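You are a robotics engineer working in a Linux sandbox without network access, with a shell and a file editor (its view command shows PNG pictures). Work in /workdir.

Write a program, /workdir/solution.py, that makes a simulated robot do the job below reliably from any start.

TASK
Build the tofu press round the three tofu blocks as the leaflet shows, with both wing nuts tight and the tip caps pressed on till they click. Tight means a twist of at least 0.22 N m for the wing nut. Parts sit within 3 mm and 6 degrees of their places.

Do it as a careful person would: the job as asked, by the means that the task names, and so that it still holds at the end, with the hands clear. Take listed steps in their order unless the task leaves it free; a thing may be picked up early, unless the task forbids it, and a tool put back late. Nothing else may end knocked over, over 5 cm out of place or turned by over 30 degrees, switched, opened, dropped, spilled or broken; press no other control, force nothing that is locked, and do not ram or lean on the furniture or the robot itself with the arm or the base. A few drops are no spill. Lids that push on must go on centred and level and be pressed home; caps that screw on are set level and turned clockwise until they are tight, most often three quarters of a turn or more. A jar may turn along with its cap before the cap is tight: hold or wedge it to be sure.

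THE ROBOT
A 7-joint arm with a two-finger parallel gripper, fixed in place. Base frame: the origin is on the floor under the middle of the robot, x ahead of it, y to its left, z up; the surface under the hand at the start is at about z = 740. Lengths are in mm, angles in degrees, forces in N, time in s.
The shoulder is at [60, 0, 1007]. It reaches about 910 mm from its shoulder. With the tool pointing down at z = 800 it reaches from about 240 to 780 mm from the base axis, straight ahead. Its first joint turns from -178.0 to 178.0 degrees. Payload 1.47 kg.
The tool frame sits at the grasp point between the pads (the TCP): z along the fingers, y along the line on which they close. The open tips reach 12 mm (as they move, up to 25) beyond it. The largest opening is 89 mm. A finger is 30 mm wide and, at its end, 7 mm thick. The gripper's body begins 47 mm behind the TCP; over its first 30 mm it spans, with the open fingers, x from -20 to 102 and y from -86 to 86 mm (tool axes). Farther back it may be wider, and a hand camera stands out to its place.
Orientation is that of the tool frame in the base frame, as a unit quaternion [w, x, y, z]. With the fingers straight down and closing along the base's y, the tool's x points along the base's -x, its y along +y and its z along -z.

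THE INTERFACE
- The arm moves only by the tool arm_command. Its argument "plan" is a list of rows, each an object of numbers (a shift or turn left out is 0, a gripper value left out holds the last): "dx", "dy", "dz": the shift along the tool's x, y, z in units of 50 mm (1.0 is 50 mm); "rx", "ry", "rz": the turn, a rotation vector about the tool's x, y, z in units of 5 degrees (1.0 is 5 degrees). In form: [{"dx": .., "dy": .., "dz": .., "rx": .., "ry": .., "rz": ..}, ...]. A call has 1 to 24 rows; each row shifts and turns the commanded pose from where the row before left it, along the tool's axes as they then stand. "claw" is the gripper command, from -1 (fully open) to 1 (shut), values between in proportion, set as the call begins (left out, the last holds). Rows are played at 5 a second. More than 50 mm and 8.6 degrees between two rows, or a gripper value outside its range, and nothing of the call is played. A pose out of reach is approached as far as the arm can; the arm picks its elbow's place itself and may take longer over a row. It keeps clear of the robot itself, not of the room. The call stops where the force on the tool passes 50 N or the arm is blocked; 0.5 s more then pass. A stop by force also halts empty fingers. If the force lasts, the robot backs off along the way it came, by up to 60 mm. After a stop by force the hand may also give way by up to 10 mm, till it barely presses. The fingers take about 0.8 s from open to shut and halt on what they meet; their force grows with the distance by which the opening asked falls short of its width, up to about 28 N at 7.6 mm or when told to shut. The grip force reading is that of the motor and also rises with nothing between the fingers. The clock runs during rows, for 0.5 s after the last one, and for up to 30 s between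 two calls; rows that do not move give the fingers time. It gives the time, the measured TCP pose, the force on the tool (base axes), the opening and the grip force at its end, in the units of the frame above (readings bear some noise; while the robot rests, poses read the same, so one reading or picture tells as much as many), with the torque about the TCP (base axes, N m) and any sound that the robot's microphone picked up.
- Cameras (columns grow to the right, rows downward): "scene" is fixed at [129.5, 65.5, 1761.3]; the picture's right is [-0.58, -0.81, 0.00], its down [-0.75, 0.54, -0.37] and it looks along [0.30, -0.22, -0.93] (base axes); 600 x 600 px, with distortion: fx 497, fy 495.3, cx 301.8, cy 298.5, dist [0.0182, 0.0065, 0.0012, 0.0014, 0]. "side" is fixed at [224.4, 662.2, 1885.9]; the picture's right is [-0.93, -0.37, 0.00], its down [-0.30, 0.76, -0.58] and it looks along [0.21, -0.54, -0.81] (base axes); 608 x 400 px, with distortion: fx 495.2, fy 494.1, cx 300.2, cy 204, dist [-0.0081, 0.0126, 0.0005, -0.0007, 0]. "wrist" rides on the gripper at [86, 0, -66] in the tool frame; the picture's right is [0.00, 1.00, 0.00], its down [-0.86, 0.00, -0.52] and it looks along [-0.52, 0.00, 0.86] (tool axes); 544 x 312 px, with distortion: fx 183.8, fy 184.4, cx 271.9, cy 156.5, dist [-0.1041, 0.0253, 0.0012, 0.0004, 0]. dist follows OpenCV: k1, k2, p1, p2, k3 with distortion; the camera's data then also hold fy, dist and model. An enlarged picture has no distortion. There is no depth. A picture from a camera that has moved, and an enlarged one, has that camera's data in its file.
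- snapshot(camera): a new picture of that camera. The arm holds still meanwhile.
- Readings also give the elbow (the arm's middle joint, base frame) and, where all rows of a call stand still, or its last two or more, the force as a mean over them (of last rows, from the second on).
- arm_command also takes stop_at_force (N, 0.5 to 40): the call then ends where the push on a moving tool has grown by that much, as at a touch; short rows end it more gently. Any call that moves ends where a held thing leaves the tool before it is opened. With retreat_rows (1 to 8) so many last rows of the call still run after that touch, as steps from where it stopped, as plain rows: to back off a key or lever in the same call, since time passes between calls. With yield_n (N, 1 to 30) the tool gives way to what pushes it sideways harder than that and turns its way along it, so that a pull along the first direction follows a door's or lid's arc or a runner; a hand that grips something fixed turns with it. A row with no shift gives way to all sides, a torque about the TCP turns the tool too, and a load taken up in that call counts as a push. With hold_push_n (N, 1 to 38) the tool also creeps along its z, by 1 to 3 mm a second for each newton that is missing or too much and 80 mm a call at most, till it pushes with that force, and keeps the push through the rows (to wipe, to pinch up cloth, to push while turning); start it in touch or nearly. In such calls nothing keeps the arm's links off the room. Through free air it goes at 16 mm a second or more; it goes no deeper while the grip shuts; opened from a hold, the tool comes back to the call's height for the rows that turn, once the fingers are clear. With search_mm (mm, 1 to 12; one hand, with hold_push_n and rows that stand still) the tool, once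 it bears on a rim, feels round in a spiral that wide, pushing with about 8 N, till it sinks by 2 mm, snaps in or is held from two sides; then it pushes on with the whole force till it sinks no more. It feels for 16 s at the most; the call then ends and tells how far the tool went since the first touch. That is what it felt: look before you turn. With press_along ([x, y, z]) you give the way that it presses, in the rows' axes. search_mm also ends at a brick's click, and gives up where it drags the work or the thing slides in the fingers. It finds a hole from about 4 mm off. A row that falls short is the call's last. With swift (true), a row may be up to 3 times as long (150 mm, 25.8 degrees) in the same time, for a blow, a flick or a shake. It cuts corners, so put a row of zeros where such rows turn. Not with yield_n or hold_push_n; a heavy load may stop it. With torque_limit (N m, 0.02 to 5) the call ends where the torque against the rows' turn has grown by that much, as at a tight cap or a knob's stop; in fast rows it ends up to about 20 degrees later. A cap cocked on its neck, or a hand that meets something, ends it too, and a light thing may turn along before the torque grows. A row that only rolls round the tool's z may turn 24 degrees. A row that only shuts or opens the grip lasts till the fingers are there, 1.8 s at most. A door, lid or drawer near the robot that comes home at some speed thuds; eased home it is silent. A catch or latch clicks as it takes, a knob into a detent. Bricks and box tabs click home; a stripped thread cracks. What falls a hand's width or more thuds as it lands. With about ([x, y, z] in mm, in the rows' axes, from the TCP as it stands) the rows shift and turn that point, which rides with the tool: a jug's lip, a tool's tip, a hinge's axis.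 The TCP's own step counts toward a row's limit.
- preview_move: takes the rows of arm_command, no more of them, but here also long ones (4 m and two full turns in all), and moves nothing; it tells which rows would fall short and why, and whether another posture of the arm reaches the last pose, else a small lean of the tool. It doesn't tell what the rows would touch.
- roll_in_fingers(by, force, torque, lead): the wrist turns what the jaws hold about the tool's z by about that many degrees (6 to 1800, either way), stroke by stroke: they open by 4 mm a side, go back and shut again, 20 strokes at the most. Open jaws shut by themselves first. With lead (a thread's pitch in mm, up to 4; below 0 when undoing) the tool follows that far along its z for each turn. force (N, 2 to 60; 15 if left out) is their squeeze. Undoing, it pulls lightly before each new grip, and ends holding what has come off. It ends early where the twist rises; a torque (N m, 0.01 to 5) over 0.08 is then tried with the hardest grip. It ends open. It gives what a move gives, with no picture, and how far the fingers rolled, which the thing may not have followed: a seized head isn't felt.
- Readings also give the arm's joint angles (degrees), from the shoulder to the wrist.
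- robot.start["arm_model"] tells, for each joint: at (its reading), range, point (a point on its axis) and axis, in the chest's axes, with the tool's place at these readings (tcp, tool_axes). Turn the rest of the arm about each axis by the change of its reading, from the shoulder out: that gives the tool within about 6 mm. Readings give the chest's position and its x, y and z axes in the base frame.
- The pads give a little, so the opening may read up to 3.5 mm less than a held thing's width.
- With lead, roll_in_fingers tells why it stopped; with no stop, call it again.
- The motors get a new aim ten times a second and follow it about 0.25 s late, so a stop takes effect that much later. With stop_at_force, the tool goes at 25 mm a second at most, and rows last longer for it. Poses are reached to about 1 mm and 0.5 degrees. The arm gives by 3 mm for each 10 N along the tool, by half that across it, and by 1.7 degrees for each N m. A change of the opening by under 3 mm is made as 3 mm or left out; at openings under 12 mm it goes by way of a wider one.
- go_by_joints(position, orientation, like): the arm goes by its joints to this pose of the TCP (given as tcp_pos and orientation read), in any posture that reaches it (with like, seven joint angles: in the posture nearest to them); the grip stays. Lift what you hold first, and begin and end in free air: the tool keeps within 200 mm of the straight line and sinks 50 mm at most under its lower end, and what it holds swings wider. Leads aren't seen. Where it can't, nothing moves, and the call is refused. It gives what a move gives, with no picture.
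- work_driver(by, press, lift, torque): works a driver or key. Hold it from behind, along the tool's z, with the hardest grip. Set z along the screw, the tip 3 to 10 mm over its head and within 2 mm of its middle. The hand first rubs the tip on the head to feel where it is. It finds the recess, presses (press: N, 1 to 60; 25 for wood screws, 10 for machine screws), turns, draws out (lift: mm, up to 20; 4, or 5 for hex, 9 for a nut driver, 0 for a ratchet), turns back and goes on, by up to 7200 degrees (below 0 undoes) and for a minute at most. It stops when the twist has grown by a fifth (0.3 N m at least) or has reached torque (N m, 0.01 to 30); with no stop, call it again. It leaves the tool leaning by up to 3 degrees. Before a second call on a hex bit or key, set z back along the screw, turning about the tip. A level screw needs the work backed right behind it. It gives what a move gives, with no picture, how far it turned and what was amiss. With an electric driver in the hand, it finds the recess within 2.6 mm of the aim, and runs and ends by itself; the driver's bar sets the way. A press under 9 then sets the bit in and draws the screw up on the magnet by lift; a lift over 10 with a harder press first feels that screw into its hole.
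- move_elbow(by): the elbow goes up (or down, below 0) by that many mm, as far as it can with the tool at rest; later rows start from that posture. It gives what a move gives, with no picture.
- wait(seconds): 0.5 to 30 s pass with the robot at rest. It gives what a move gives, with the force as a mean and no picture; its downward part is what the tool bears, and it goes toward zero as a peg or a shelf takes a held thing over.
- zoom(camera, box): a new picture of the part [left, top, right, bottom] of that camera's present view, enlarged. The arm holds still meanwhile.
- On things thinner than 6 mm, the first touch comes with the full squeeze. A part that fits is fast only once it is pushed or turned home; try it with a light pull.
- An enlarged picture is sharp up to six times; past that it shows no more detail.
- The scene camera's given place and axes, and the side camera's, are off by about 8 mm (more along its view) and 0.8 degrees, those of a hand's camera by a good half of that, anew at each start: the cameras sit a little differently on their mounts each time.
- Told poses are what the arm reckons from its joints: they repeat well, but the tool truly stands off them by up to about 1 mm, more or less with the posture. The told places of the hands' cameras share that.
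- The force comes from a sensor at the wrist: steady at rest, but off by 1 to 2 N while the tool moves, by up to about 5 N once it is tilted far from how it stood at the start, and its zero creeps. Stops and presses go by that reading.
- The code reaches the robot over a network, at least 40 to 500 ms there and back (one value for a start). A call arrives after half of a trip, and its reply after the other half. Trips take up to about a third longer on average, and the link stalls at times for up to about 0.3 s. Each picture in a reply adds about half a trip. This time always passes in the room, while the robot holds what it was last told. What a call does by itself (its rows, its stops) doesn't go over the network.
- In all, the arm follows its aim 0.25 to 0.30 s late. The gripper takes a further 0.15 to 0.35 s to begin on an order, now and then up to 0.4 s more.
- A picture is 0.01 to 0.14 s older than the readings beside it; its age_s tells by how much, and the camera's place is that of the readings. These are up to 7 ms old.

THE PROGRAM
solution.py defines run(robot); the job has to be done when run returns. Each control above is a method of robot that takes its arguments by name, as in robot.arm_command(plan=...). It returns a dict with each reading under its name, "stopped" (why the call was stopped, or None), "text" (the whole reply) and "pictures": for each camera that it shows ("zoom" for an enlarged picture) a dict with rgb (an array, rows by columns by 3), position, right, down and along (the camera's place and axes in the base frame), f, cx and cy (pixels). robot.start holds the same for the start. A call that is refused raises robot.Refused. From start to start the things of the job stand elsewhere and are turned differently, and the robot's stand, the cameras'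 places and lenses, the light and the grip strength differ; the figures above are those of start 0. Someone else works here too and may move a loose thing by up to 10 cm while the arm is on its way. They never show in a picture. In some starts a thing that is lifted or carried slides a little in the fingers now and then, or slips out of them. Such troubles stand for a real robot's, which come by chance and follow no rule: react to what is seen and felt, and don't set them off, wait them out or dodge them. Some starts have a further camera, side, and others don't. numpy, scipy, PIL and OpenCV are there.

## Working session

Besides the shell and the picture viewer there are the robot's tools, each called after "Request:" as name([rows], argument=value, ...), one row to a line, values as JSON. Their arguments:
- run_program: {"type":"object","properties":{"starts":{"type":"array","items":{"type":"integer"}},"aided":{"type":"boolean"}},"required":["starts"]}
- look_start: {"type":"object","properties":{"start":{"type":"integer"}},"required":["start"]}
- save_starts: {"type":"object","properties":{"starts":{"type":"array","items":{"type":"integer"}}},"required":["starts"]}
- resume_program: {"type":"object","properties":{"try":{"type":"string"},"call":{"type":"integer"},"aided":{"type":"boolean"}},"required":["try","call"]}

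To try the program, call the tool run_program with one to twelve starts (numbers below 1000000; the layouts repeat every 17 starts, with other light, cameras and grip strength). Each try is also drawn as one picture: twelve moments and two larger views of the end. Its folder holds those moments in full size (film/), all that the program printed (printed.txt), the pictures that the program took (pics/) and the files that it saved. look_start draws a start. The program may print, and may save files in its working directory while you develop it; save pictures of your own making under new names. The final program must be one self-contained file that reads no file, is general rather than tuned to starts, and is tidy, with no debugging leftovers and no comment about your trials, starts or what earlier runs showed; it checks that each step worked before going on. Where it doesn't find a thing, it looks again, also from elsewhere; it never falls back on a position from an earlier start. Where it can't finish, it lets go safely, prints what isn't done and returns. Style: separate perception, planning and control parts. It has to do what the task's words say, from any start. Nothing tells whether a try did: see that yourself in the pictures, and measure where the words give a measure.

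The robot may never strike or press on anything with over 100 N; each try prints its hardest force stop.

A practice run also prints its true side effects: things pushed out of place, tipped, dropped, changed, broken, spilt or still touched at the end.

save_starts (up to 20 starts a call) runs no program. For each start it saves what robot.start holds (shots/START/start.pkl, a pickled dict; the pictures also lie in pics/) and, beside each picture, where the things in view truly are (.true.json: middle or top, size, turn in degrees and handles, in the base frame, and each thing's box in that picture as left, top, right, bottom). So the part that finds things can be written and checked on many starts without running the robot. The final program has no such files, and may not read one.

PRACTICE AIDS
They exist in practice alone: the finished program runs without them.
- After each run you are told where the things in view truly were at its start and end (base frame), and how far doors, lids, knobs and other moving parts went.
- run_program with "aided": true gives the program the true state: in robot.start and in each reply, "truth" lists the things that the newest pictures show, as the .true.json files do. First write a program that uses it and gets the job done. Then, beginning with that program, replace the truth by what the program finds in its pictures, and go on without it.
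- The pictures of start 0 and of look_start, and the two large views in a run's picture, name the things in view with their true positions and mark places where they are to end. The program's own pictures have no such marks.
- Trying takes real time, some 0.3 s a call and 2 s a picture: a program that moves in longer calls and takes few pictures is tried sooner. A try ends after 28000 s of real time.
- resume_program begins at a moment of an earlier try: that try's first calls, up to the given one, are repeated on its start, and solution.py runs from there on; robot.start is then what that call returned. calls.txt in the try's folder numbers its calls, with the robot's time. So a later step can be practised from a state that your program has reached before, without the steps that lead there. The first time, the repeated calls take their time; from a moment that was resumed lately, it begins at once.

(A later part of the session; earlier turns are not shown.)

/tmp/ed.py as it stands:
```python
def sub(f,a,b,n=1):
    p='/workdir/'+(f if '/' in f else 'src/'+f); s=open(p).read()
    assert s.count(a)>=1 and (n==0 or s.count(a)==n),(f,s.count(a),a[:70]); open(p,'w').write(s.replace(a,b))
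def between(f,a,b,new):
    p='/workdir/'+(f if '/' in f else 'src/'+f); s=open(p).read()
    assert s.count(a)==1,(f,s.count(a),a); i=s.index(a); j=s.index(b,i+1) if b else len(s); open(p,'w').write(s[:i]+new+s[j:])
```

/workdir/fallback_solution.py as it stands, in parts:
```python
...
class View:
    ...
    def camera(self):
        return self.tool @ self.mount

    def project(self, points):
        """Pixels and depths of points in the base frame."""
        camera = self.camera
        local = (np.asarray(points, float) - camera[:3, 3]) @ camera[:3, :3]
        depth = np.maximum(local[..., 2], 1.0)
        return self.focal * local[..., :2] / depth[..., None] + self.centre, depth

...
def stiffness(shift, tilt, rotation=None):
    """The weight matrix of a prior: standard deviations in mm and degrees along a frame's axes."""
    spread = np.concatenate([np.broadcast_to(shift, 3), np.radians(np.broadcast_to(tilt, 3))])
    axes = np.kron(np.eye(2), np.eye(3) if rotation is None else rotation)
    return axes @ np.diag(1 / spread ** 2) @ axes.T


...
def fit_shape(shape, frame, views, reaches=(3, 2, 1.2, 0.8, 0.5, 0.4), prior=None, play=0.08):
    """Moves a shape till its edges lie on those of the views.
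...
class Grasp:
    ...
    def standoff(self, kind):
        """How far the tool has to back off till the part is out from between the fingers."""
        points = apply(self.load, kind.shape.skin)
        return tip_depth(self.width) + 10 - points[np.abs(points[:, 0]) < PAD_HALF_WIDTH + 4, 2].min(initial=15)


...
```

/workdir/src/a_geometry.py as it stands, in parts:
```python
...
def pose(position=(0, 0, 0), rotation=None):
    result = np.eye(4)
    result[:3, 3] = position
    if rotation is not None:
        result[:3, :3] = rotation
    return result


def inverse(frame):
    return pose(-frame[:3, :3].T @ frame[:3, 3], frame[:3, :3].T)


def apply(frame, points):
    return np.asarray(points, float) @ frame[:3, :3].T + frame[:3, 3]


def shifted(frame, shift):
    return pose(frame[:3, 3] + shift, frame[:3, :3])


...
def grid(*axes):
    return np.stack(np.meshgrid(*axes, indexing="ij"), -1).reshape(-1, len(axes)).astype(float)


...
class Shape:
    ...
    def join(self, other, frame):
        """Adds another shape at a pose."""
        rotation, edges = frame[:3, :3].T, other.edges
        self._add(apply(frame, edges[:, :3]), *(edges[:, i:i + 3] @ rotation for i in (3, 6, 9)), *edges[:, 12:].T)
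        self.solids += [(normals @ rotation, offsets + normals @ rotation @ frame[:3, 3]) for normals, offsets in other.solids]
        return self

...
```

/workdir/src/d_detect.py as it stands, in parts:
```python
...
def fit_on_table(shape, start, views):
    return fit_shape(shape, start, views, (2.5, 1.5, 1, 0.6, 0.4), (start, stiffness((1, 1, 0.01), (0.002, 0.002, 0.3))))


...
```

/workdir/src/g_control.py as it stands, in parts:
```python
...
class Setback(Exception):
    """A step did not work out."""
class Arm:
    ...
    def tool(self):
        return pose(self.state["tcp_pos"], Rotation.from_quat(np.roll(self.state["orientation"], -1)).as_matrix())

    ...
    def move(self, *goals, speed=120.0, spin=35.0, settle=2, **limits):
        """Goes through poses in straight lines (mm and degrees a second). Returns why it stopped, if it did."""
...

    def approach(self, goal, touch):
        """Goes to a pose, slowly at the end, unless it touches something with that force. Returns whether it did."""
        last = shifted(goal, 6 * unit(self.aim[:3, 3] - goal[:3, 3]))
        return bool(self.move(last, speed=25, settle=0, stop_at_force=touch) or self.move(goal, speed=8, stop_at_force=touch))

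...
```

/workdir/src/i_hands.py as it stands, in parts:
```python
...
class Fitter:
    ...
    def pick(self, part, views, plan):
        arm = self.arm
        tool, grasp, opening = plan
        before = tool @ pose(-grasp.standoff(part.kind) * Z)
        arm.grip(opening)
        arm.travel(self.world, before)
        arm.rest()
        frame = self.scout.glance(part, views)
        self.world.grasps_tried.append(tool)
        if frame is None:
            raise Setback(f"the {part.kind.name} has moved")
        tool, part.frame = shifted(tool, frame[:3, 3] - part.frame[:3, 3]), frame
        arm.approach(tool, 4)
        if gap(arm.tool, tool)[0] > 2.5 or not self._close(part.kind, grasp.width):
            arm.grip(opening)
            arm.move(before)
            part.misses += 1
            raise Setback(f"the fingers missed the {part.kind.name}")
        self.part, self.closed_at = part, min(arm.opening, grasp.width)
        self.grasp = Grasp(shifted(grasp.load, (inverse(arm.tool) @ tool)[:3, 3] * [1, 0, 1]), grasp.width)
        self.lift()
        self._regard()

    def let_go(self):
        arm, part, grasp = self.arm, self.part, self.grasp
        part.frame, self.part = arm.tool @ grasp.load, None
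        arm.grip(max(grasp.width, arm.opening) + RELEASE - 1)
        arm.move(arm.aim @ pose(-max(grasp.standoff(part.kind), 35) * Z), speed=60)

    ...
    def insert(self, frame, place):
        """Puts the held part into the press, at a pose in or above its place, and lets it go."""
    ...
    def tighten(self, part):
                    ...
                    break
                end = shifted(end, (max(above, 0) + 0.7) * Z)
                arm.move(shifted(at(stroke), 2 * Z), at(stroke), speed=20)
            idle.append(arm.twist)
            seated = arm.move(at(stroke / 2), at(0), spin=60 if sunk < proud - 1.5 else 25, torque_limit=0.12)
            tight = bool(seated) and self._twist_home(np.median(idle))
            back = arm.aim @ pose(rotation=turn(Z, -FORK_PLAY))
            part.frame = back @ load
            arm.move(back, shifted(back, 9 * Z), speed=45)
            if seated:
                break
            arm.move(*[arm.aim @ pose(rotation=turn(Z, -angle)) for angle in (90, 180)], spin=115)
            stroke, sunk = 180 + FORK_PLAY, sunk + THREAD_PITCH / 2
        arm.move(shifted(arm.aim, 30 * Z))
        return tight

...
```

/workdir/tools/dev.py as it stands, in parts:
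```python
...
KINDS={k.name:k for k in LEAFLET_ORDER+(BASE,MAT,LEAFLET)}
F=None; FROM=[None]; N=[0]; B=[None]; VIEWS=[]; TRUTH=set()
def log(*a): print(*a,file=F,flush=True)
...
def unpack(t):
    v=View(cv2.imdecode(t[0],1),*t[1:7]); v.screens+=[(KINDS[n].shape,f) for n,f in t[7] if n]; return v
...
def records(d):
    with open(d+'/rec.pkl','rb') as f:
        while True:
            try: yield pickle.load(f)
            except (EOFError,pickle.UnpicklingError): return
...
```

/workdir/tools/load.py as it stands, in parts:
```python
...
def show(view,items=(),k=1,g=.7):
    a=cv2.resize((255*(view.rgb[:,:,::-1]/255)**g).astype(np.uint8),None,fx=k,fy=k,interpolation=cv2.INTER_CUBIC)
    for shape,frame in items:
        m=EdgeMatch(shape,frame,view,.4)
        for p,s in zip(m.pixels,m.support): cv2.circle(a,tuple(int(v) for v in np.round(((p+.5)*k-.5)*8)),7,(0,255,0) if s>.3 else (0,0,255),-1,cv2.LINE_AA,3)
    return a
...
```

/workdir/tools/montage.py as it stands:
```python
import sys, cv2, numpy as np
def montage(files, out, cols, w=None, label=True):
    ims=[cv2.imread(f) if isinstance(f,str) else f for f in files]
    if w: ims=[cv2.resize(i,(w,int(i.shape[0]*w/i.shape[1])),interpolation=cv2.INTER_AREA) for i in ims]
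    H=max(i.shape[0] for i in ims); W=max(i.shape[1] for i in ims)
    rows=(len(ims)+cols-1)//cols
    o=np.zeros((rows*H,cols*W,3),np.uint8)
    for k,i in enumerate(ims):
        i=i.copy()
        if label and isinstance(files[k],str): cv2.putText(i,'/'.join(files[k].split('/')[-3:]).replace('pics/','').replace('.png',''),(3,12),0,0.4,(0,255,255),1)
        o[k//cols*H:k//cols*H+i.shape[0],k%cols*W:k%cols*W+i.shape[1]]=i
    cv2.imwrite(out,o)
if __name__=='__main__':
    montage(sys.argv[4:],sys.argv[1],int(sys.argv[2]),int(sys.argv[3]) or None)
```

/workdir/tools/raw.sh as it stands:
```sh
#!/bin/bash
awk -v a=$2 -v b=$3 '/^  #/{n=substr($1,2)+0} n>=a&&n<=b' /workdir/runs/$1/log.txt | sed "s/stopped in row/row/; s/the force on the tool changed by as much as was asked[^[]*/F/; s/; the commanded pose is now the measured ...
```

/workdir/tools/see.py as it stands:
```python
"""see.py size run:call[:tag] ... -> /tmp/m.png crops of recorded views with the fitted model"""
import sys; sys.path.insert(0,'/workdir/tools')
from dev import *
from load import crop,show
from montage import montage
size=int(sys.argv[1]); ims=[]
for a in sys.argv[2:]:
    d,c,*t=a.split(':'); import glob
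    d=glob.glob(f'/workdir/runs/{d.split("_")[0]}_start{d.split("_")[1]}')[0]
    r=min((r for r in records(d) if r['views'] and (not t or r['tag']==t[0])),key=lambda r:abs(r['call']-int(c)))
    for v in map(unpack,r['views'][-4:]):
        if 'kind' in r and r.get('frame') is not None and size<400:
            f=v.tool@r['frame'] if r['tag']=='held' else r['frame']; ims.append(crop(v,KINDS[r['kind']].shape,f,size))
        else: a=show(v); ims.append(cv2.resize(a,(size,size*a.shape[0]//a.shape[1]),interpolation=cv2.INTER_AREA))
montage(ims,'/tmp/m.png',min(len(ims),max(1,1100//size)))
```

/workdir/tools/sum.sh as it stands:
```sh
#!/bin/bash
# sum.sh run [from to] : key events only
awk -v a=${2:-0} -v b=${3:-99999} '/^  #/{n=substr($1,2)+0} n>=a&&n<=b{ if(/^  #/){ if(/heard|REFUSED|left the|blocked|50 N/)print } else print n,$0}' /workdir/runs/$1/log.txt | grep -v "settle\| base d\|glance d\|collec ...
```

```bash
cd /workdir && tools/sum.sh 028_start127 840 2402 120 | grep -v "==\|follow\|SETBACK\|carried\|held" | head -50 | cut -c1-75 | paste - - ; tools/raw.sh 028_start127 862 880 | cut -c1-130
```

```text
843 feel nut h-0.9 calls 1 at [98.55 -0.03 137.11] aim [98.15 -0.12 138.01]	851 examine nut 0.68 d[0.46 -0.22 7.51] a0.2
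947 tight False	971 inspect nut 0.62 (513.0 -91.8 871.0 y68.0 t0.0) moved 6.7
977 examine nut 0.68 d[0.29 -0.16 0.87] a0.2	1082 tight False
1106 inspect nut 0.59 (512.9 -92.0 870.9 y-110.3 t0.0) moved 5.9	1112 examine nut 0.68 d[0.12 -0.28 0.49] a0.2
1217 tight False	1241 inspect nut 0.61 (512.9 -92.0 871.3 y68.8 t0.0) moved 6.7
1247 examine nut 0.69 d[-0.07 -0.26 0.62] a0.3	1352 tight False
1376 inspect nut 0.61 (512.7 -92.0 870.9 y-110.0 t0.0) moved 5.8	1382 examine nut 0.68 d[-0.21 -0.45 0.59] a0.2
1487 tight False	1511 inspect nut 0.23 (512.4 -92.2 870.9 y88.3 t0.0) moved 2.5
1517 inspect nut 0.66 (512.2 -92.4 870.5 y67.1 t0.0) moved 6.8	1523 examine nut 0.65 d[-0.25 -0.48 0.6] a0.2
1628 tight False	1652 inspect nut 0.58 (512.4 -92.5 870.9 y-112.8 t0.0) moved 6.9
1658 examine nut 0.67 d[-0.29 -0.38 0.74] a0.1	1763 tight False
1787 inspect nut 0.61 (512.3 -92.5 870.6 y68.9 t0.0) moved 6.0	1793 examine nut 0.67 d[-0.38 -0.45 0.54] a0.1
1898 tight False	1922 inspect nut 0.60 (512.3 -92.6 870.7 y-112.1 t0.0) moved 6.5
1928 examine nut 0.66 d[-0.57 -0.37 0.68] a0.1	2033 tight False
2057 inspect nut 0.61 (512.2 -92.7 870.9 y68.5 t0.0) moved 6.5	2063 examine nut 0.66 d[-0.6 -0.36 0.8] a0.1
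2168 tight False	2192 inspect nut 0.61 (512.3 -92.6 870.9 y-110.5 t0.0) moved 6.1
2198 examine nut 0.68 d[0.8 -0.25 0.37] a0.2	2271 tight True
2277 examine nut 0.68 d[0.68 -0.48 -0.08] a0.2	2284 inspect tip cap 0.75 (390.4 -444.8 757.8 y44.0 t0.0) moved 0.6
2284 plan tip cap (390.4 -444.8 778.2 y-58.6 t0.0v) load[0. -0. 20.29] w16 	2306 feel tip cap h0.5 calls 1 at [-97.35 -0.14 151.] aim [-97.62 0.03 150.
2314 examine tip cap 0.70 d[-0.08 0.1 0.85] a0.0	 #2332 arm3 t5290 [329.3,-165.3,921.8] F[-4.77,2.23,23.73] T-0.01 w0.0 g14.
2339 examine tip cap 0.69 d[0.14 0.1 -0.52] a0.0	2345 inspect tip cap 0.70 (415.1 -528.7 757.3 y51.4 t0.0) moved 0.8
2345 plan tip cap (415.1 -528.7 778.2 y-62.7 t0.0v) load[0. -0. 20.29] w16 	2367 feel tip cap h0.5 calls 1 at [98.95 -0.41 151.] aim [98.44 -0.04 150.5
2375 examine tip cap 0.63 d[0.3 -0.22 0.52] a0.1	 #2392 arm3 t5379 [511.9,-93.0,921.4] F[-4.72,1.2,20.42] T-0.02 w0.0 g15.3 
2399 examine tip cap 0.61 d[0.61 -0.27 -0.38] a0.1	
 #862 arm6 t1399 [512.6,-91.9,915.8] F[0.1,-0.1,0.0] T0.0 w12.5 g0.0 
 #863 arm10 t1402 [513.0,-92.0,915.6] F[0.3,-0.1,-0.3] T0.0 w12.5 g0.1 
 #864 arm5 {sf: 4} t1404 [513.6,-92.2,907.1] F[0.2,-0.1,0.0] T0.0 w12.5 g0.1 
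 #865 arm20 {torque_limit: 0.12} t1409 [513.4,-91.1,905.9] F[0.1,-0.2,0.0] T0.02 w12.9 g0.4 
 #866 arm6 t1411 [512.9,-91.7,914.7] F[0.1,-0.2,-0.0] T0.0 w12.5 g0.0 
 #867 arm10 t1414 [512.8,-91.7,914.6] F[0.2,-0.1,0.1] T0.0 w12.5 g0.0 
 #868 arm5 {sf: 4} t1415 [513.5,-92.0,906.0] F[0.1,-0.0,-0.1] T0.01 w12.5 g0.1 
 #869 arm20 {torque_limit: 0.12} t1420 [513.5,-91.3,905.3] F[0.6,-0.1,0.1] T0.03 w12.9 g0.9 
 #870 arm6 t1422 [513.2,-91.9,913.8] F[0.2,0.0,0.1] T0.0 w12.5 g0.0 
 #871 arm10 t1425 [512.7,-91.2,913.7] F[0.2,-0.2,0.0] T0.0 w12.5 g0.0 
 #872 arm5 {sf: 4} t1426 [513.3,-91.6,905.2] F[0.3,-0.0,0.0] T0.0 w12.5 g0.1 
 #873 arm20 {torque_limit: 0.12} t1431 [513.5,-91.4,905.0] F[0.5,0.0,-0.1] T0.03 w12.9 g0.7 
 #874 arm6 t1433 [513.3,-90.9,913.4] F[0.1,-0.0,0.1] T0.0 w12.5 g0.0 
 #875 arm10 t1436 [512.5,-91.9,913.4] F[0.0,-0.0,-0.1] T0.01 w12.5 g0.0 
 #876 arm5 {sf: 4} t1437 [513.3,-91.8,904.9] F[0.4,-0.1,0.0] T0.0 w12.5 g0.1 
 #877 arm20 {torque_limit: 0.12} t1442 [512.9,-92.2,904.5] F[1.8,0.5,-0.0] T0.03 w12.9 g0.8 
 #878 arm6 t1444 [512.9,-91.5,913.0] F[0.1,0.0,0.0] T0.0 w12.5 g0.0 
 #879 arm10 t1447 [513.1,-92.0,913.3] F[0.0,-0.0,-0.0] T0.0 w12.5 g0.0 
 #880 arm5 {sf: 4} t1448 [513.2,-91.9,903.9] F[0.2,-0.1,0.1] T0.0 w12.5 g0.0 
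```

```bash
cd /workdir && tools/raw.sh 028_start127 880 1030 | grep "torque_limit" | cut -c1-130 | sed 's/{torque_limit: 0.12}//' | awk 'NR<8 || NR>16 && NR<22'; tools/raw.sh 028_start127 2198 2271 | grep -v "arm6\|arm10\|sf" | cut -c1-130 | sed 's/{torque_limit: 0.12}//' | head -30; python tools/see.py 260 028_127:971:inspect 028_127:2277:examine
```

```text
 #881 arm20  t1454 [513.2,-92.2,903.7] F[0.6,0.3,0.0] T0.04 w12.9 g1.2 
 #885 arm20  t1465 [513.4,-91.5,902.6] F[0.2,-0.3,-0.0] T0.03 w12.9 g0.4 
 #889 arm20  t1477 [513.2,-92.0,902.2] F[2.4,0.7,-0.0] T0.04 w12.9 g0.6 
 #893 arm24  t1489 [513.3,-91.4,901.8] F[0.3,0.2,0.2] T0.04 w12.9 g0.9 
 #894 arm18  t1493 [513.4,-91.5,901.6] F[1.0,0.3,-0.1] T0.03 w12.9 g1.3 
 #898 arm24  t1505 [513.2,-91.5,901.3] F[0.4,-0.1,-0.1] T0.03 w12.9 g1.1 
 #899 arm18  t1509 [513.6,-91.5,901.2] F[0.9,-0.1,0.1] T0.02 w12.9 g0.6 
 #924 arm18  t1588 [513.4,-91.6,899.7] F[0.1,-0.0,-0.2] T0.09 w14.0 g2.8 
 #928 arm24  t1599 [513.4,-91.6,899.9] F[0.2,0.1,-0.1] T0.03 w12.9 g0.9 
 #929 arm18  t1604 [513.3,-91.4,899.9] F[0.0,-0.1,-0.2] T0.08 w14.0 g2.6 
 #933 arm24  t1615 [513.1,-91.6,899.9] F[0.5,0.0,-0.1] T0.04 w12.9 g1.3 
 #934 arm18  t1620 [513.3,-91.5,899.7] F[0.2,0.0,-0.2] T0.09 w14.0 g2.3 
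 #2198 wai t5006 [420.0,-38.6,928.5] F[-0.7,-0.3,-0.1] T0.04 w88.9 g0.1 
 examine wing nut 0.68 d[ 0.8 -0.25 0.3] a0.2
 #2200 arm1 {claw: 0.72} t5010 [419.9,-38.6,928.5] F[-0.7,-0.3,-0.1] T0.04 w12.9 g0.0 
 #2201 go_ t5013 [512.6,-92.8,931.0] F[-0.7,0.0,-0.4] T-0.01 w12.9 g0.1 
 #2202 wai t5014 [512.5,-92.5,930.9] F[-0.7,-0.0,-0.4] T-0.02 w12.9 g0.1 
 #2204 arm24  t5023 [512.0,-92.2,899.5] F[-0.5,-0.1,-0.7] T0.01 w13.7 g1.1 
 #2205 arm16  t5027 [512.5,-92.7,899.4] F[0.4,0.3,-0.3] T0.07 w14.8 g3.0 
 #2209 arm24  t5038 [512.5,-92.2,900.4] F[-0.8,0.2,-0.4] T0.02 w13.7 g0.9 
 #2210 arm18  t5043 [512.5,-92.3,900.1] F[-0.6,-0.1,-0.6] T0.06 w14.4 g2.9 
 #2214 arm24  t5053 [512.3,-92.4,899.8] F[-0.6,0.2,-0.7] T0.02 w13.7 g1.0 
 #2215 arm18  t5058 [512.3,-92.3,900.1] F[1.7,1.2,-0.5] T0.08 w14.4 g2.5 
 #2219 arm24  t5069 [512.1,-92.2,900.2] F[-0.7,-0.1,-0.7] T0.01 w13.7 g1.0 
 #2220 arm18  t5073 [512.3,-91.9,900.0] F[1.5,0.9,-0.6] T0.07 w14.4 g2.6 
 #2224 arm24  t5084 [512.3,-92.3,899.9] F[-0.8,0.0,-0.8] T0.01 w13.7 g1.2 
 #2225 arm18  t5089 [512.6,-92.1,899.6] F[-0.7,-0.0,-0.5] T0.06 w14.4 g2.7 
 #2229 arm24  t5100 [512.3,-92.3,899.9] F[-1.0,0.2,-0.8] T0.01 w13.7 g1.1 
 #2230 arm18  t5105 [512.5,-92.5,900.3] F[-0.3,-0.0,-0.5] T0.06 w14.4 g3.2 
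 #2234 arm24  t5115 [512.1,-92.4,900.1] F[-0.7,0.0,-0.7] T0.01 w13.7 g1.3 
 #2235 arm18  t5120 [512.4,-92.2,900.0] F[1.9,1.2,-0.8] T0.08 w14.4 g2.9 
 #2239 arm24  t5131 [512.4,-92.4,899.7] F[-0.7,0.1,-0.6] T0.01 w13.7 g0.8 
 #2240 arm18  t5135 [512.3,-92.3,900.0] F[1.6,1.4,-0.5] T0.07 w14.4 g2.6 
 #2244 arm24  t5146 [512.4,-92.5,899.8] F[-0.9,0.5,-0.8] T0.02 w13.7 g1.0 
 #2245 arm18  t5151 [512.4,-92.4,899.5] F[-0.5,0.2,-0.7] T0.06 w14.4 g2.6 
 #2249 arm24  t5161 [512.2,-92.4,900.4] F[-1.0,0.1,-0.6] T0.02 w13.7 g1.2 
 #2250 arm18  t5166 [512.4,-92.2,900.2] F[-0.2,0.1,-0.6] T0.07 w14.4 g3.0 
 #2254 arm24  t5174 [512.2,-92.7,900.2] F[-0.2,-0.4,-0.6] T-0.01 w13.3 g0.5 STOP row 6: the torque grew by the
 #2255 arm3 t5175 [512.3,-92.3,900.2] F[-0.5,0.0,-0.5] T0.03 w14.0 g1.1 
 #2256 arm3 t5177 [512.3,-92.3,900.2] F[-0.6,-0.0,-0.4] T0.08 w14.8 g3.0 
 #2257 arm3 t5178 [512.3,-92.3,900.2] F[-0.7,0.0,-0.6] T0.12 w15.2 g3.9 
 #2258 arm3 t5179 [512.3,-92.2,900.2] F[-0.8,-0.1,-0.6] T0.18 w15.6 g4.6 
```

View /tmp/m.png

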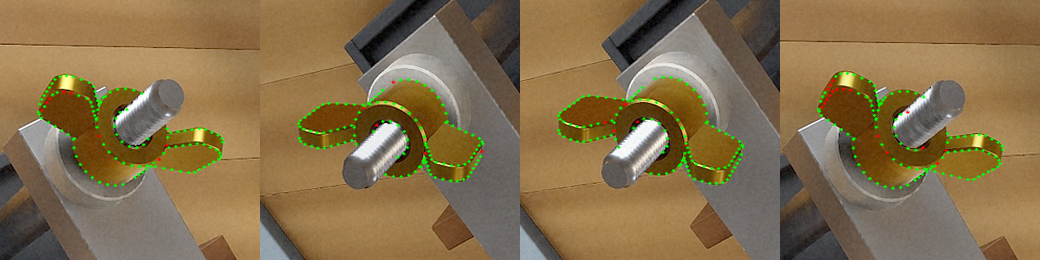

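```bash
cd /workdir && tools/raw.sh 028_start127 903 935 | cut -c1-130 | sed 's/{torque_limit: 0.12}//; s/ t[0-9]* / /' | paste - - ; for d in 028_start124 028_start125 028_start126 028_start128 028_start129 025_start12[0-3]; do for f in runs/$d; do awk '/examine wing/{a=$0} /^  #.* arm10 t/{n++} /== wing/{n=0} / tight /{printf "%d:%s ", n, $2}' $f/log.txt; done; done
```

```text
 #903 arm24  [513.2,-91.7,900.4] F[0.3,0.1,0.0] T0.05 w12.9 g1.3 	 #904 arm18  [513.2,-91.6,900.3] F[2.7,1.3,-0.1] T0.11 w14.0 g3.3 
 #905 arm6 [512.6,-92.3,900.1] F[0.1,-0.3,-0.3] T0.01 w12.5 g0.0 STOP row 3: left the tool 	 #906 arm10 [512.8,-92.3,899.9] F[0.7,-0.1,-0.1] T-0.02 w12.9 g1.3 
 #907 arm3 {sf: 4} [512.9,-92.3,899.9] F[0.5,-0.4,0.1] T-0.02 w12.9 g1.0 	 #908 arm24  [513.0,-91.4,899.9] F[0.0,-0.1,-0.2] T0.04 w12.9 g1.2 
 #909 arm18  [513.4,-91.2,899.7] F[0.4,-0.2,-0.1] T0.09 w14.0 g3.2 	 #910 arm6 [513.4,-91.2,899.7] F[0.1,-0.3,0.0] T0.0 w12.5 g0.1 STOP row 3: left the tool 
 #911 arm10 [513.7,-91.3,899.8] F[0.2,-0.2,-0.3] T-0.03 w12.9 g1.0 	 #912 arm3 {sf: 4} [513.2,-92.1,900.0] F[1.5,0.2,-0.4] T-0.02 w12.9 g1.2 
 #913 arm24  [513.4,-91.5,900.1] F[0.2,-0.1,-0.2] T0.03 w12.9 g1.3 	 #914 arm18  [513.4,-91.6,899.9] F[0.6,-0.1,-0.1] T0.09 w14.0 g2.7 
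 #915 arm6 [513.3,-91.5,899.8] F[0.1,-0.4,-0.2] T0.01 w12.5 g0.0 STOP row 3: left the tool 	 #916 arm10 [513.4,-91.7,900.3] F[0.2,-0.3,-0.0] T-0.03 w12.9 g1.1 
 #917 arm3 {sf: 4} [513.4,-91.7,900.3] F[0.4,-0.2,-0.1] T-0.03 w12.9 g1.0 	 #918 arm24  [513.6,-91.7,900.1] F[0.4,-0.5,-0.3] T0.04 w12.9 g0.9 
 #919 arm18  [513.4,-91.7,899.9] F[0.3,-0.1,-0.1] T0.09 w14.0 g3.4 	 #920 arm6 [513.3,-91.8,899.9] F[0.5,-0.3,0.0] T0.01 w12.5 g0.1 STOP row 3: left the tool 
 #921 arm10 [513.5,-91.5,900.3] F[0.0,-0.1,-0.1] T-0.02 w12.9 g1.1 	 #922 arm3 {sf: 4} [513.5,-91.5,900.3] F[0.3,-0.2,-0.3] T-0.03 w12.9 g1.3 
 #923 arm24  [513.4,-91.6,900.0] F[0.3,-0.4,-0.2] T0.04 w12.9 g1.2 	 #924 arm18  [513.4,-91.6,899.7] F[0.1,-0.0,-0.2] T0.09 w14.0 g2.8 
 #925 arm6 [513.4,-91.9,899.8] F[0.3,-0.2,-0.2] T0.01 w12.5 g0.1 STOP row 3: left the tool 	 #926 arm10 [513.6,-91.5,900.3] F[0.0,-0.1,-0.1] T-0.02 w12.9 g0.7 
 #927 arm3 {sf: 4} [513.2,-92.1,900.4] F[1.6,0.4,-0.3] T-0.03 w12.9 g1.2 	 #928 arm24  [513.4,-91.6,899.9] F[0.2,0.1,-0.1] T0.03 w12.9 g0.9 
 #929 arm18  [513.3,-91.4,899.9] F[0.0,-0.1,-0.2] T0.08 w14.0 g2.6 	 #930 arm6 [513.3,-91.5,899.9] F[0.2,-0.2,-0.1] T0.0 w12.5 g0.1 STOP row 3: left the tool 
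 #931 arm10 [513.3,-91.6,899.9] F[0.2,-0.1,0.1] T-0.01 w12.9 g1.0 	 #932 arm3 {sf: 4} [513.3,-91.7,899.9] F[0.2,-0.1,-0.1] T-0.02 w12.9 g0.6 
 #933 arm24  [513.1,-91.6,899.9] F[0.5,0.0,-0.1] T0.04 w12.9 g1.3 	 #934 arm18  [513.3,-91.5,899.7] F[0.2,0.0,-0.2] T0.09 w14.0 g2.3 
 #935 arm6 [513.4,-91.5,899.9] F[0.1,-0.2,-0.2] T0.01 w12.5 g0.0 STOP row 3: left the tool 	
0:True 0:True 0:True 0:True 0:True 0:True 0:True 0:True 0:True 0:True 0:True 0:True 0:True 0:True 0:True 0:True 0:True 
```

```bash
cd /workdir && python - <<'EOF'
import sys; sys.path.insert(0,'tools')
from ed import *
sub('g_control.py','''    def approach(self, goal, touch):''','''    def clear_off(self, *goals):
        """Takes the hand away from a part. That may end in a stop as the part leaves the fingers, so it tries again."""
        if all(self.move(*goals, speed=50) for _ in range(3)):
            raise Setback("the hand is caught")

    def approach(self, goal, touch):''')
sub('i_hands.py','arm.move(back, shifted(back, 9 * Z), speed=45)','arm.clear_off(back, shifted(back, 9 * Z))')
sub('i_hands.py','arm.move(arm.aim @ pose(-max(grasp.standoff(part.kind), 35) * Z), speed=60)','arm.clear_off(arm.aim @ pose(-max(grasp.standoff(part.kind), 35) * Z))')
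sub('i_hands.py','''            arm.move(before)
''','''            arm.clear_off(before)
''')
sub('tools/dev.py','''            N[0]+=1
''','''            N[0]+=1
            if time.time()-T0>4200: raise RuntimeError('dev time limit')
''')
sub('tools/dev.py','F=None; FROM','T0=time.time(); F=None; FROM')
EOF
tools/sum.sh 028_start124 0 900 125 | grep -v "carried\|==\|find\|align" | head -48; grep -m1 align runs/028_start124/log.txt | cut -c1-100
```

```text
46 calib 0.60 (532.8 -24.1 740.3 y127.2 t0.0) d[4.32 1.77 5.53] r[0.18 -0.47 -0.82]
89 inspect plate 0.81 (488.0 -254.6 755.2 y90.1 t0.0) moved 0.7
89 plan plate (487.9 -226.6 773.0 y-89.9 t0.0v) load[28. -0. 18.08] w56 open70
99 held plate 0.79 d[1.31 -0.43 -1.19] r[0.08 0.07 -0.03]
104 held plate 0.81 d[-0.02 -0. -0.] r[0.01 0.03 -0.]
104 base False
104 SETBACK the base has moved
114 held plate 0.77 d[0.03 0.02 0.] r[0. 0.01 -0.02]
136 follow 0.63 d[-0.18 -0.42 0.] r[-0. -0. 0.03]
145 inspect plate 0.79 (523.8 -260.7 755.0 y150.2 t0.0) moved 0.6
145 plan plate (499.5 -246.8 772.9 y-29.8 t0.0v) load[28. -0. 18.08] w56 open70
155 held plate 0.77 d[1.27 -0.14 -1.19] r[-0.06 -0.02 0.16]
160 held plate 0.81 d[-0.02 -0.05 -0.] r[-0. 0. 0.04]
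176 feel plate h7.9 calls 7 at [0.07 -0.58 29.18] aim [-0. -0. 21.]
178 held plate 0.81 d[-0.05 -0.05 -0.] r[0. -0.03 -0.01]
202 feel plate h7.5 calls 17 at [-0.39 -1.28 28.63] aim [0.12 -0.28 21.]
204 held plate 0.78 d[-0.14 -0.05 -0.01] r[0.01 -0.06 -0.03]
238 feel plate h7.6 calls 27 at [-0.99 -1.08 28.63] aim [-0.15 -0.25 21.]
240 held plate 0.83 d[0.09 -0.17 -0.52] r[0.06 0.19 -0.18]
240 SETBACK the plate does not go in
246 held plate 0.78 d[0.04 -0. 0.] r[0. 0.01 -0.04]
268 follow 0.63 d[-1.97 -0. 0.] r[-0. 0. -0.34]
277 inspect plate 0.79 (522.6 -246.7 755.0 y150.2 t0.0) moved 1.0
277 plan plate (498.3 -232.8 773.0 y-29.8 t0.0v) load[28. -0. 18.08] w56 open70
287 held plate 0.77 d[0.6 -0.26 -1.12] r[0.11 -0.13 0.07]
292 held plate 0.80 d[-0.02 -0.04 -0.] r[0.01 0.02 0.03]
308 feel plate h8.0 calls 7 at [0.48 -0.66 29.21] aim [0. -0. 21.]
310 held plate 0.80 d[-0.03 -0.01 -0.] r[0.01 -0.03 0.01]
334 feel plate h7.6 calls 17 at [-0.28 -0.98 28.66] aim [0.13 -0.06 21.]
336 held plate 0.80 d[-0.12 -0.05 -0.01] r[0.01 -0.09 -0.]
370 feel plate h7.5 calls 27 at [-0.81 -0.75 28.54] aim [-0.01 0.17 21.]
372 held plate 0.83 d[0.17 -0.02 -0.42] r[0.07 -0.06 -0.05]
372 SETBACK the plate does not go in
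378 held plate 0.77 d[0.02 0.01 0.] r[0. 0.01 -0.03]
400 follow 0.63 d[-1.48 0.14 0.] r[-0. -0. -0.28]
409 inspect plate 0.80 (523.0 -246.7 755.0 y150.1 t0.0) moved 1.0
409 plan plate (520.0 -244.9 774.9 y-29.9 t10.0v) load[0. -0. 20.32] w56 open70
413 glance None
413 SETBACK the plate has moved
420 inspect plate 0.03 (524.9 -248.8 754.7 y149.5 t12.0) moved 15.3
420 plan plate (489.8 -261.0 772.9 y-32.1 t0.0v) load[28. -0. 18.08] w56 open70
430 held plate 0.76 d[0.49 -0.17 -0.99] r[-0.01 -0.13 0.15]
435 held plate 0.82 d[-0.03 -0.06 -0.] r[0. -0.01 0.04]
451 feel plate h7.8 calls 7 at [-0.13 -1.03 28.69] aim [-0.19 -0.13 21.]
453 held plate 0.82 d[-0.04 -0.06 -0.] r[0.01 -0.04 -0.]
477 feel plate h7.8 calls 17 at [-0.1 -0.61 28.74] aim [-0.51 -0.06 21.]
479 held plate 0.79 d[-0.12 -0.04 -0.01] r[0.01 0.02 -0.01]
513 feel plate h7.4 calls 27 at [-1.34 -1.13 28.22] aim [0.52 -0.16 21.]
 align d[-0.03 -0.1   0.18] r[-0.02 -0.03 -0.03] [ 0.85 -0.12  0.28] res [0.31 0.19 0.13 0.29 0.44 0
```

```bash
cd /workdir && tools/raw.sh 028_start124 168 176 | cut -c1-110; tools/raw.sh 028_start124 230 238 | grep STOP | cut -c1-110; tools/sum.sh 028_start124 513 900 125 | grep "plan\|feel\|SETB\|examine"; grep -h "plan drain" runs/02*/log.txt | sed 's/.* t\([0-9]*\)\.[0-9]v) load/\1 /; s/ open.*//' | tr -s ' ' | sort | uniq -c; python - <<'EOF'
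import sys; sys.path.insert(0,'/workdir/tools')
from dev import *
from load import show
ims=[]
for r in records('/workdir/runs/028_start124'):
    if r['tag']=='base' and r['call']<200:
        v=unpack(r['views'][-1]); b=r['before']; print(r['call'],(inverse(b)@v.tool)[:3,[0,3]].T.round(1).tolist(),[ (round(f.edges,2),*np.int_((inverse(b)@f.frame)[:2,3].round()).tolist()) for f in (fit_on_table(BASE.shape,b@pose(s),[v]) for s in grid((0,-5,5),(0,),[0]))])
        a=show(v); ims.append(cv2.resize(a,(540,310),interpolation=cv2.INTER_AREA))
    if r['call']>200: break
cv2.imwrite('/tmp/m.png',np.hstack([ims[0],ims[-1]]))
EOF
```

```text
 #168 arm4 t203 [513.7,-0.0,793.6] F[-0.1,-0.0,-0.5] T0.01 w56.0 g27.7 
 #169 arm4 t204 [514.1,0.2,793.8] F[-0.1,-0.0,-0.5] T0.0 w56.0 g28.2 
 settle d[ 0.11 0.11 -0.3] r[-0.11 -0.12 -0.0]
 #170 arm13 {sf: 3} t206 [514.8,0.0,786.1] F[-0.5,-0.2,0.3] T0.02 w56.0 g27.6 STOP row 8: F
 #171 arm4 t208 [513.3,0.9,789.5] F[-0.1,-0.1,-0.6] T0.0 w56.0 g27.5 
 #172 arm10 {sf: 3} t209 [513.3,0.8,786.2] F[-0.4,-0.2,0.6] T0.02 w56.0 g27.5 STOP row 5: F
 #173 arm4 t211 [514.4,0.2,789.2] F[-0.1,0.0,-0.7] T0.02 w56.0 g27.9 
 #174 arm10 {sf: 3} t212 [514.6,0.2,786.3] F[-0.4,-0.3,0.1] T0.02 w56.0 g28.0 STOP row 5: F
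 #175 arm4 t214 [514.0,0.9,789.0] F[-0.2,-0.0,-0.5] T0.01 w56.0 g27.0 
 #176 arm10 {sf: 3} t215 [514.6,1.0,786.4] F[-0.4,-0.1,0.1] T0.01 w56.0 g27.7 STOP row 5: F
 feel drain plate h7.9 calls 7 at [ 0.07 -0.58 29.1] aim [-0. -0. 21.]
 #230 arm10 {sf: 3} t280 [513.1,0.4,785.9] F[-0.3,0.2,0.1] T0.01 w56.0 g27.6 STOP row 5: F
 #232 arm10 {sf: 3} t283 [515.4,-1.6,785.0] F[0.4,-1.6,-0.8] T0.02 w56.0 g27.6 STOP row 6: F
 #234 arm9 {sf: 3} t285 [514.7,2.2,785.9] F[0.0,0.0,0.1] T0.02 w56.0 g27.5 STOP row 4: F
 #236 arm10 {sf: 3} t288 [513.2,-0.6,786.0] F[-0.5,-0.1,0.1] T0.02 w56.0 g27.0 STOP row 5: F
 #238 arm10 {sf: 3} t292 [515.5,0.0,786.0] F[-0.2,0.1,0.6] T0.01 w56.0 g26.8 STOP row 5: F
513 feel plate h7.4 calls 27 at [-1.34 -1.13 28.22] aim [0.52 -0.16 21.]
515 SETBACK the plate does not go in
553 plan plate (491.3 -228.8 773.0 y-29.9 t0.0v) load[36. -0. 18.08] w56 open70
584 feel plate h8.2 calls 7 at [2.76 -0.86 28.89] aim [1.15 -0.13 21.]
586 SETBACK the plate has slid in the fingers
627 plan plate (507.0 -237.5 773.9 y-29.8 t5.0v) load[16. -0. 20.52] w56 open70
660 feel plate h7.5 calls 7 at [1.76 -0.85 28.53] aim [1.43 0.37 21.]
687 feel plate h7.8 calls 17 at [-0.2 -0.71 28.83] aim [-0. -0. 21.]
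724 feel plate h7.7 calls 27 at [-1.1 -0.77 28.82] aim [-0.05 -0.3 21.]
726 SETBACK the plate does not go in
765 plan plate (519.6 -244.0 774.9 y-29.6 t10.0v) load[0. -0. 20.32] w56 open70
780 SETBACK the plate has slipped
811 plan plate (530.3 -249.1 775.7 y-29.4 t15.0v) load[-8. -0. 19.44] w56 open70
839 feel plate h0.8 calls 1 at [-0.46 0.52 21.83] aim [-0.47 0.97 21.]
848 examine plate 0.84 d[0.21 0.87 0.02] a0.3
854 plan tofu (504.4 -370.5 783.4 y-43.4 t10.0v) load[0. -0. 12.69] w50 open64
884 feel tofu h-0.3 calls 2 at [-0.57 1.18 46.72] aim [-0.42 1.01 47.]
895 examine tofu 0.55 d[-0.47 0.94 -0.84] a0.4
     21 0 [28. -0. 18.08] w56
      6 0 [28. 0. 18.08] w56
      1 0 [36. -0. 18.08] w56
      2 10 [ 0. -0. 20.32] w56
      1 10 [28. -0. 18.08] w56
      1 11 [36. -0. 18.08] w56
      1 15 [-8. -0. 19.44] w56
      1 2 [16. -0. 20.52] w56
      1 3 [28. -0. 18.08] w56
      1 4 [28. -0. 19.38] w56
      1 5 [16. -0. 20.52] w56
110 [[-1.0, 0.0, -0.0], [28.7, 0.1, 54.0]] [(0.33, 1, 0), (0.41, -4, -1), (0.34, 2, 0)]
166 [[-1.0, -0.0, -0.0], [30.4, 1.3, 53.4]] [(0.39, 1, 0), (0.42, -4, 0), (0.37, 2, 0)]
184 [[-1.0, 0.0, 0.0], [29.9, -0.2, 50.1]] [(0.38, 0, 0), (0.39, -5, 0), (0.24, 4, 0)]
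```

View /tmp/m.png

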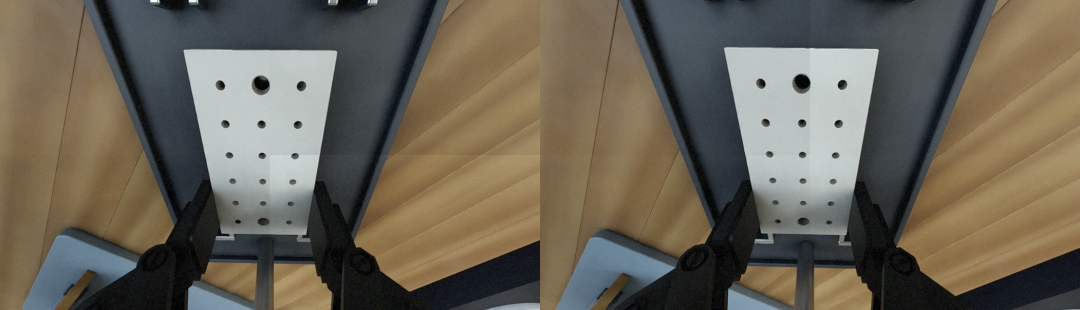

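```bash
cd /workdir && for d in runs/018* runs/02[1358]*; do awk -v d=${d: -3} '/held drain/&&!h{h=$4" "$5" "$6" "$7" "$8} /^ base d/&&!b{b=$0} /feel drain/{if(n++<2)print d,h,"|",b,"|",$4,$6}' $d/log.txt; done | tr -s ' ' | sed 's/base //; s/\[ /[/g' | cut -c1-100; python - <<'EOF'
import sys; sys.path.insert(0,'/workdir/tools')
from dev import *
from load import show
ims=[]
for r in records('/workdir/runs/028_start124'):
    if r['tag']=='patch' and len(ims)<3:
        for v in map(unpack,r['views'][-3:]):
            b=r['state']['base']; a=show(v); c=v.project(apply(b,[40,0,20]))[0]; s=v.focal/v.project(apply(b,[40,0,20]))[1]; k=260/(40*s)
            a=cv2.warpAffine(a,np.array([[k,0,130-k*c[0]],[0,k,130-k*c[1]]]),(260,260),flags=cv2.INTER_CUBIC)
            for z in (16,21.5,24): cv2.circle(a,tuple(np.int32((v.project(apply(b,[40,0,z]))[0]-c)*k+130)),1,(0,0,255),-1)
            ims.append(a)
    if r['tag']=='examine':
        for v in map(unpack,r['views'][-1:]):
            b=r['frame']@pose((0,0,-21)); a=show(v); c=v.project(apply(b,[40,0,20]))[0]; s=v.focal/v.project(apply(b,[40,0,20]))[1]; k=260/(25*s)
            ims.append(cv2.warpAffine(a,np.array([[k,0,130-k*c[0]],[0,k,130-k*c[1]]]),(260,260),flags=cv2.INTER_CUBIC))
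        break
cv2.imwrite('/tmp/m.png',np.hstack(ims))
EOF
```

```text
102 0.77 d[-0.11 0.46 -0. ] | d[-0.59 0.19 0. ] r[0. -0. 0.] | h0.1 1
103 0.74 d[-0.07 -0.07 -0. ] | d[0.29 -0.07 -0. ] r[-0. 0. -0.05] | h-0.2 1
104 0.73 d[0.1 -0.04 -0. | d[-0.02 -0.39 -0. ] r[0. 0. -0.11] | h-0.1 1
105 0.80 d[-0.15 0.37 -0.01] r[-0. | d[0.51 -0.06 0. ] r[0. -0. -0.02] | h-0.4 1
106 0.73 d[0.01 -0.74 -0.01] | d[-0.67 -0.36 -0. ] r[-0. -0. 0.02] | h-0.1 1
108 0.72 d[-0.11 0.21 -0. ] | d[0.02 -0.29 0. ] r[-0. -0. -0.13] | h0.4 1
109 0.76 d[-0.06 0.01 -0. ] | d[0.67 0.28 -0. ] r[0. 0. 0.] | h-0.1 1
110 0.75 d[0.07 -0.63 -0. | d[-0.94 -0.1 -0. ] r[-0. -0. 0.03] | h0.2 1
111 0.72 d[0.57 -0.27 0.01] | d[-0.63 0.17 -0. ] r[0. -0. 0.01] | h0.1 1
112 0.76 d[0.04 -0.38 -0.01] | d[-0.25 -0.14 -0. ] r[-0. -0. 0.04] | h0.3 1
113 0.74 d[-0.15 0.17 -0. ] | d[-1.37 0.34 -0. ] r[0. -0.01 -0.02] | h0.1 7
114 0.77 d[0.16 -0.21 -0. | d[0.06 0.07 -0. ] r[-0. -0. 0.01] | h0.1 1
115 0.73 d[0.23 0.02 -0. | d[-0.1 -0.11 0. ] r[-0. 0. 0.05] | h-0.2 1
116 0.77 d[0.04 -0.32 -0.01] | d[-0.46 0.2 -0. ] r[-0. -0. -0.03] | h-0.2 1
117 0.79 d[1.85 -0.9 -0.74] | d[0.08 0.08 0. ] r[0. 0. 0.03] | h7.6 7
117 0.79 d[1.85 -0.9 -0.74] | d[0.08 0.08 0. ] r[0. 0. 0.03] | h6.3 17
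118 0.72 d[0.25 0.14 -0. | d[-0.52 -0.53 -0. ] r[-0. -0. -0.01] | h0.2 1
120 0.75 d[-0.07 -0.19 -0.01] r[-0. | d[-0.08 -0.33 -0. ] r[0. -0. -0.01] | h-0.1 1
121 0.73 d[0.01 0.26 0.01] r[-0. | d[0.39 -0. 0. ] r[-0. -0. -0.03] | h-0.3 1
122 0.74 d[-0.06 -0.47 -0.01] r[| d[0.65 -0.49 0. ] r[-0. 0. -0.29] | h0.0 1
123 0.76 d[-0.01 -0.2 0.01] r[-0.01 | d[-0.5 0.12 0. ] r[0. 0. 0.02] | h0.0 1
124 0.79 d[1.31 -0.43 -1.19] | d[1.5 -0.4 -0. ] r[0. 0. 0.37] | h7.9 7
124 0.79 d[1.31 -0.43 -1.19] | d[1.5 -0.4 -0. ] r[0. 0. 0.37] | h7.5 17
125 0.70 d[0.21 -0.49 0. | d[-0.94 -0.6 -0. ] r[-0. -0. -0.02] | h-0.1 1
126 0.65 d[-0.04 0.43 -0. ] | d[0.3 0.32 0. ] r[0. -0. 0.01] | h-0.3 1
127 0.74 d[-0.24 0.09 0.01] r[-0.01 | d[-0.17 0.21 -0. ] r[0. -0.01 -0.01] | h-0.0 1
128 0.72 d[0.35 0.13 0.01] r[-0. | d[0.01 0.44 0. ] r[0. -0. -0.02] | h0.2 1
129 0.77 d[-0.09 0.18 -0. ] | d[-1.32 0.15 0. ] r[-0. 0. 0.02] | h0.1 7
```

View /tmp/m.png

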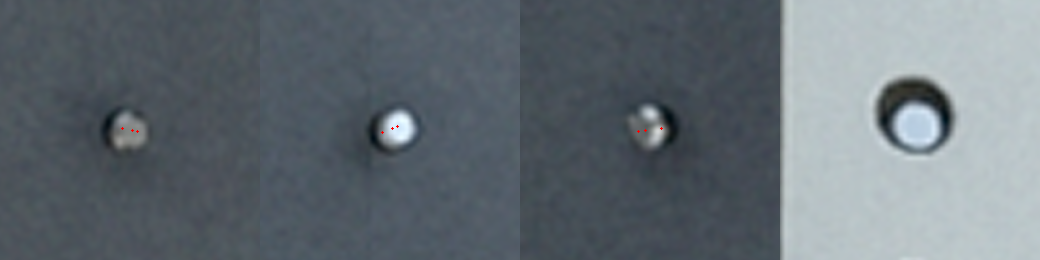

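```bash
cd /workdir && cat > /tmp/c.py <<'EOF'
import sys,glob; sys.path.insert(0,'/workdir/tools')
from dev import *
for d in sorted(glob.glob('/workdir/runs/02[1358]*'))[int(sys.argv[1])::2]:
    o=[d[-3:]]; got=set(); pl=None
    for r in records(d):
        t=r['tag']
        if t in got: continue
        if t=='step':
            got.add(t); s=r['state']; o.append(f"mount{(inverse(CAMERA_MOUNT)@s['mount'])[:3,3].round(1)} z{s['base'][2,3]:.1f}")
        if t=='inspect':
            got.add(t); vs=[unpack(v) for v in r['views'][-2:]]; f=fit_shape(PLATE.shape,r['frame'],vs,(1.5,1,.6,.4,.4)); o.append(f"insp z{f.frame[2,3]-r['frame'][2,3]:+.1f} sc"+','.join(f"{100*(np.linalg.norm(fit_shape(PLATE.shape,f.frame,[v],(1,.6,.4,.4),(f.frame,stiffness(10,.05))).frame[:3,3]-v.camera[:3,3])/np.linalg.norm(f.frame[:3,3]-v.camera[:3,3])-1):+.1f}" for v in vs))
        if t=='held':
            got.add(t); v=unpack(r['views'][-1]); a=v.tool@r['load']; f=fit_shape(PLATE.shape,a,[v],(2,1.5,1,.6,.4,.4),(a,stiffness(10,.1))); o.append(f"held{((inverse(v.tool)@f.frame)[:3,3]-r['load'][:3,3]).round(1)}")
        if t=='base':
            v=unpack(r['views'][-1]); a=r['before']; f=max((fit_shape(BASE.shape,shifted(a,z*Z),[v],(2,1.5,1,.6,.4,.4),(a,stiffness(10,.1))) for z in (-2,0,2)),key=lambda f:f.edges); o.append(f"base{(v.tool[:3,:3].T@(f.frame-a)[:3,3]).round(1)} {f.edges:.2f}"); break
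    print(' '.join(' '.join(o).split()).replace('[ ','['),flush=True)
EOF
python /tmp/c.py 0 > /tmp/o0 & python /tmp/c.py 1 > /tmp/o1; wait; sort /tmp/o0 /tmp/o1
```

```text
108 mount[1.1 3.2 -1.9] z740.5 insp z+0.1 sc-0.3,-0.3 held[-0.1 0.2 -0.1] base[0.1 0.3 -0.3] 0.56
109 mount[-4.1 1.6 7.4] z740.7 insp z+0.0 sc-0.2,-0.2 held[0.1 0. -0.2] base[0.2 0.2 -0.6] 0.57
110 mount[0.2 4.3 -5.5] z739.8 insp z+0.1 sc-0.0,-0.1 held[0.4 -0.6 -0.3] base[-0.7 0.1 -0.3] 0.58
111 mount[-0.1 1.8 -0.4] z741.2 insp z-0.1 sc-0.3,-0.3 held[0.6 -0.3 0.2] base[0.7 0.2 -0.1] 0.59
112 mount[-2.9 2.8 -0.8] z740.5 insp z+0.2 sc-0.2,-0.2 held[0.3 -0.4 -0.4] base[-0.2 0.2 -0.4] 0.60
113 mount[-1.7 1.6 1.7] z740.7 insp z+0.1 sc-0.1,+0.1 held[-0.2 0.2 -0.1] base[-0.1 -0.3 -0.7] 0.66
114 mount[2.2 -1. -2.8] z740.5 insp z-0.0 sc-0.1,-0.1 held[0.3 -0.2 -0.2] base[0.2 -0.1 -0.5] 0.62
115 mount[4.8 2.5 -0.4] z740.1 insp z-0.2 sc-0.2,-0.0 held[0.5 0. -0.2] base[0.9 0.1 -0.5] 0.59
116 mount[0.6 2.6 9.4] z740.4 insp z+0.3 sc-0.0,+0.0 held[0.2 -0.3 -0.3] base[0.2 -0.2 -0.5] 0.62
117 mount[0.6 -7. 0.5] z739.4 insp z-0.1 sc-0.7,-0.3 held[1.9 -0.9 -0.8] base[0.9 0.4 -1.1] 0.57
118 mount[2.1 -1.1 1.7] z740.3 insp z+0.4 sc+0.0,+0.0 held[0.5 0.2 -0.3] base[0.1 0.4 -0.6] 0.59
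120 mount[-2.1 -4.2 3.1] z741.2 insp z-0.3 sc-0.2,-0.2 held[-0. -0.2 -0.2] base[0.2 -0.3 -0.1] 0.63
121 mount[-3. -5.4 4.2] z740.5 insp z+0.1 sc-0.0,+0.0 held[-0.1 0.3 0.3] base[-0.4 0. -0.2] 0.59
122 mount[1.8 6.1 4.5] z741.1 insp z-0.2 sc-0.3,-0.5 held[0.1 -0.5 -0.4] base[-0.1 -0.8 -0.6] 0.55
123 mount[-3.2 -1.5 3.7] z740.6 insp z-0.4 sc-0.1,-0.1 held[-0.1 -0.2 0.3] base[-0.4 -0.1 -0.2] 0.65
124 mount[4.3 1.8 5.5] z740.3 insp z+0.2 sc-0.4,-0.4 held[1.3 -0.4 -1.2] base[1.1 0.3 -1.4] 0.61
125 mount[6.2 -1.4 7.4] z740.9 insp z-0.2 sc-0.3,-0.3 held[0.2 -0.5 0.1] base[-0.2 0.6 -0.2] 0.56
126 mount[-1.2 1.8 0. ] z741.2 insp z+0.4 sc-0.3,-0.3 held[0.6 0.5 -0.8] base[0.2 0.2 -0.8] 0.61
127 mount[2.2 2.4 -4.8] z740.3 insp z+0.4 sc+0.1,+0.2 held[-0.4 0.1 0.4] base[0.6 -0.1 -0.6] 0.63
128 mount[2.2 -1.1 -7.2] z740.9 insp z-0.2 sc-0.5,-0.3 held[0.3 0.1 0.4] base[0. 0.4 -0.2] 0.56
129 mount[-0.6 -1.8 3.8] z740.5 insp z+0.3 sc+0.0,+0.0 held[-0.1 0.2 -0.1] base[-0. -0.1 -0.7] 0.64
```

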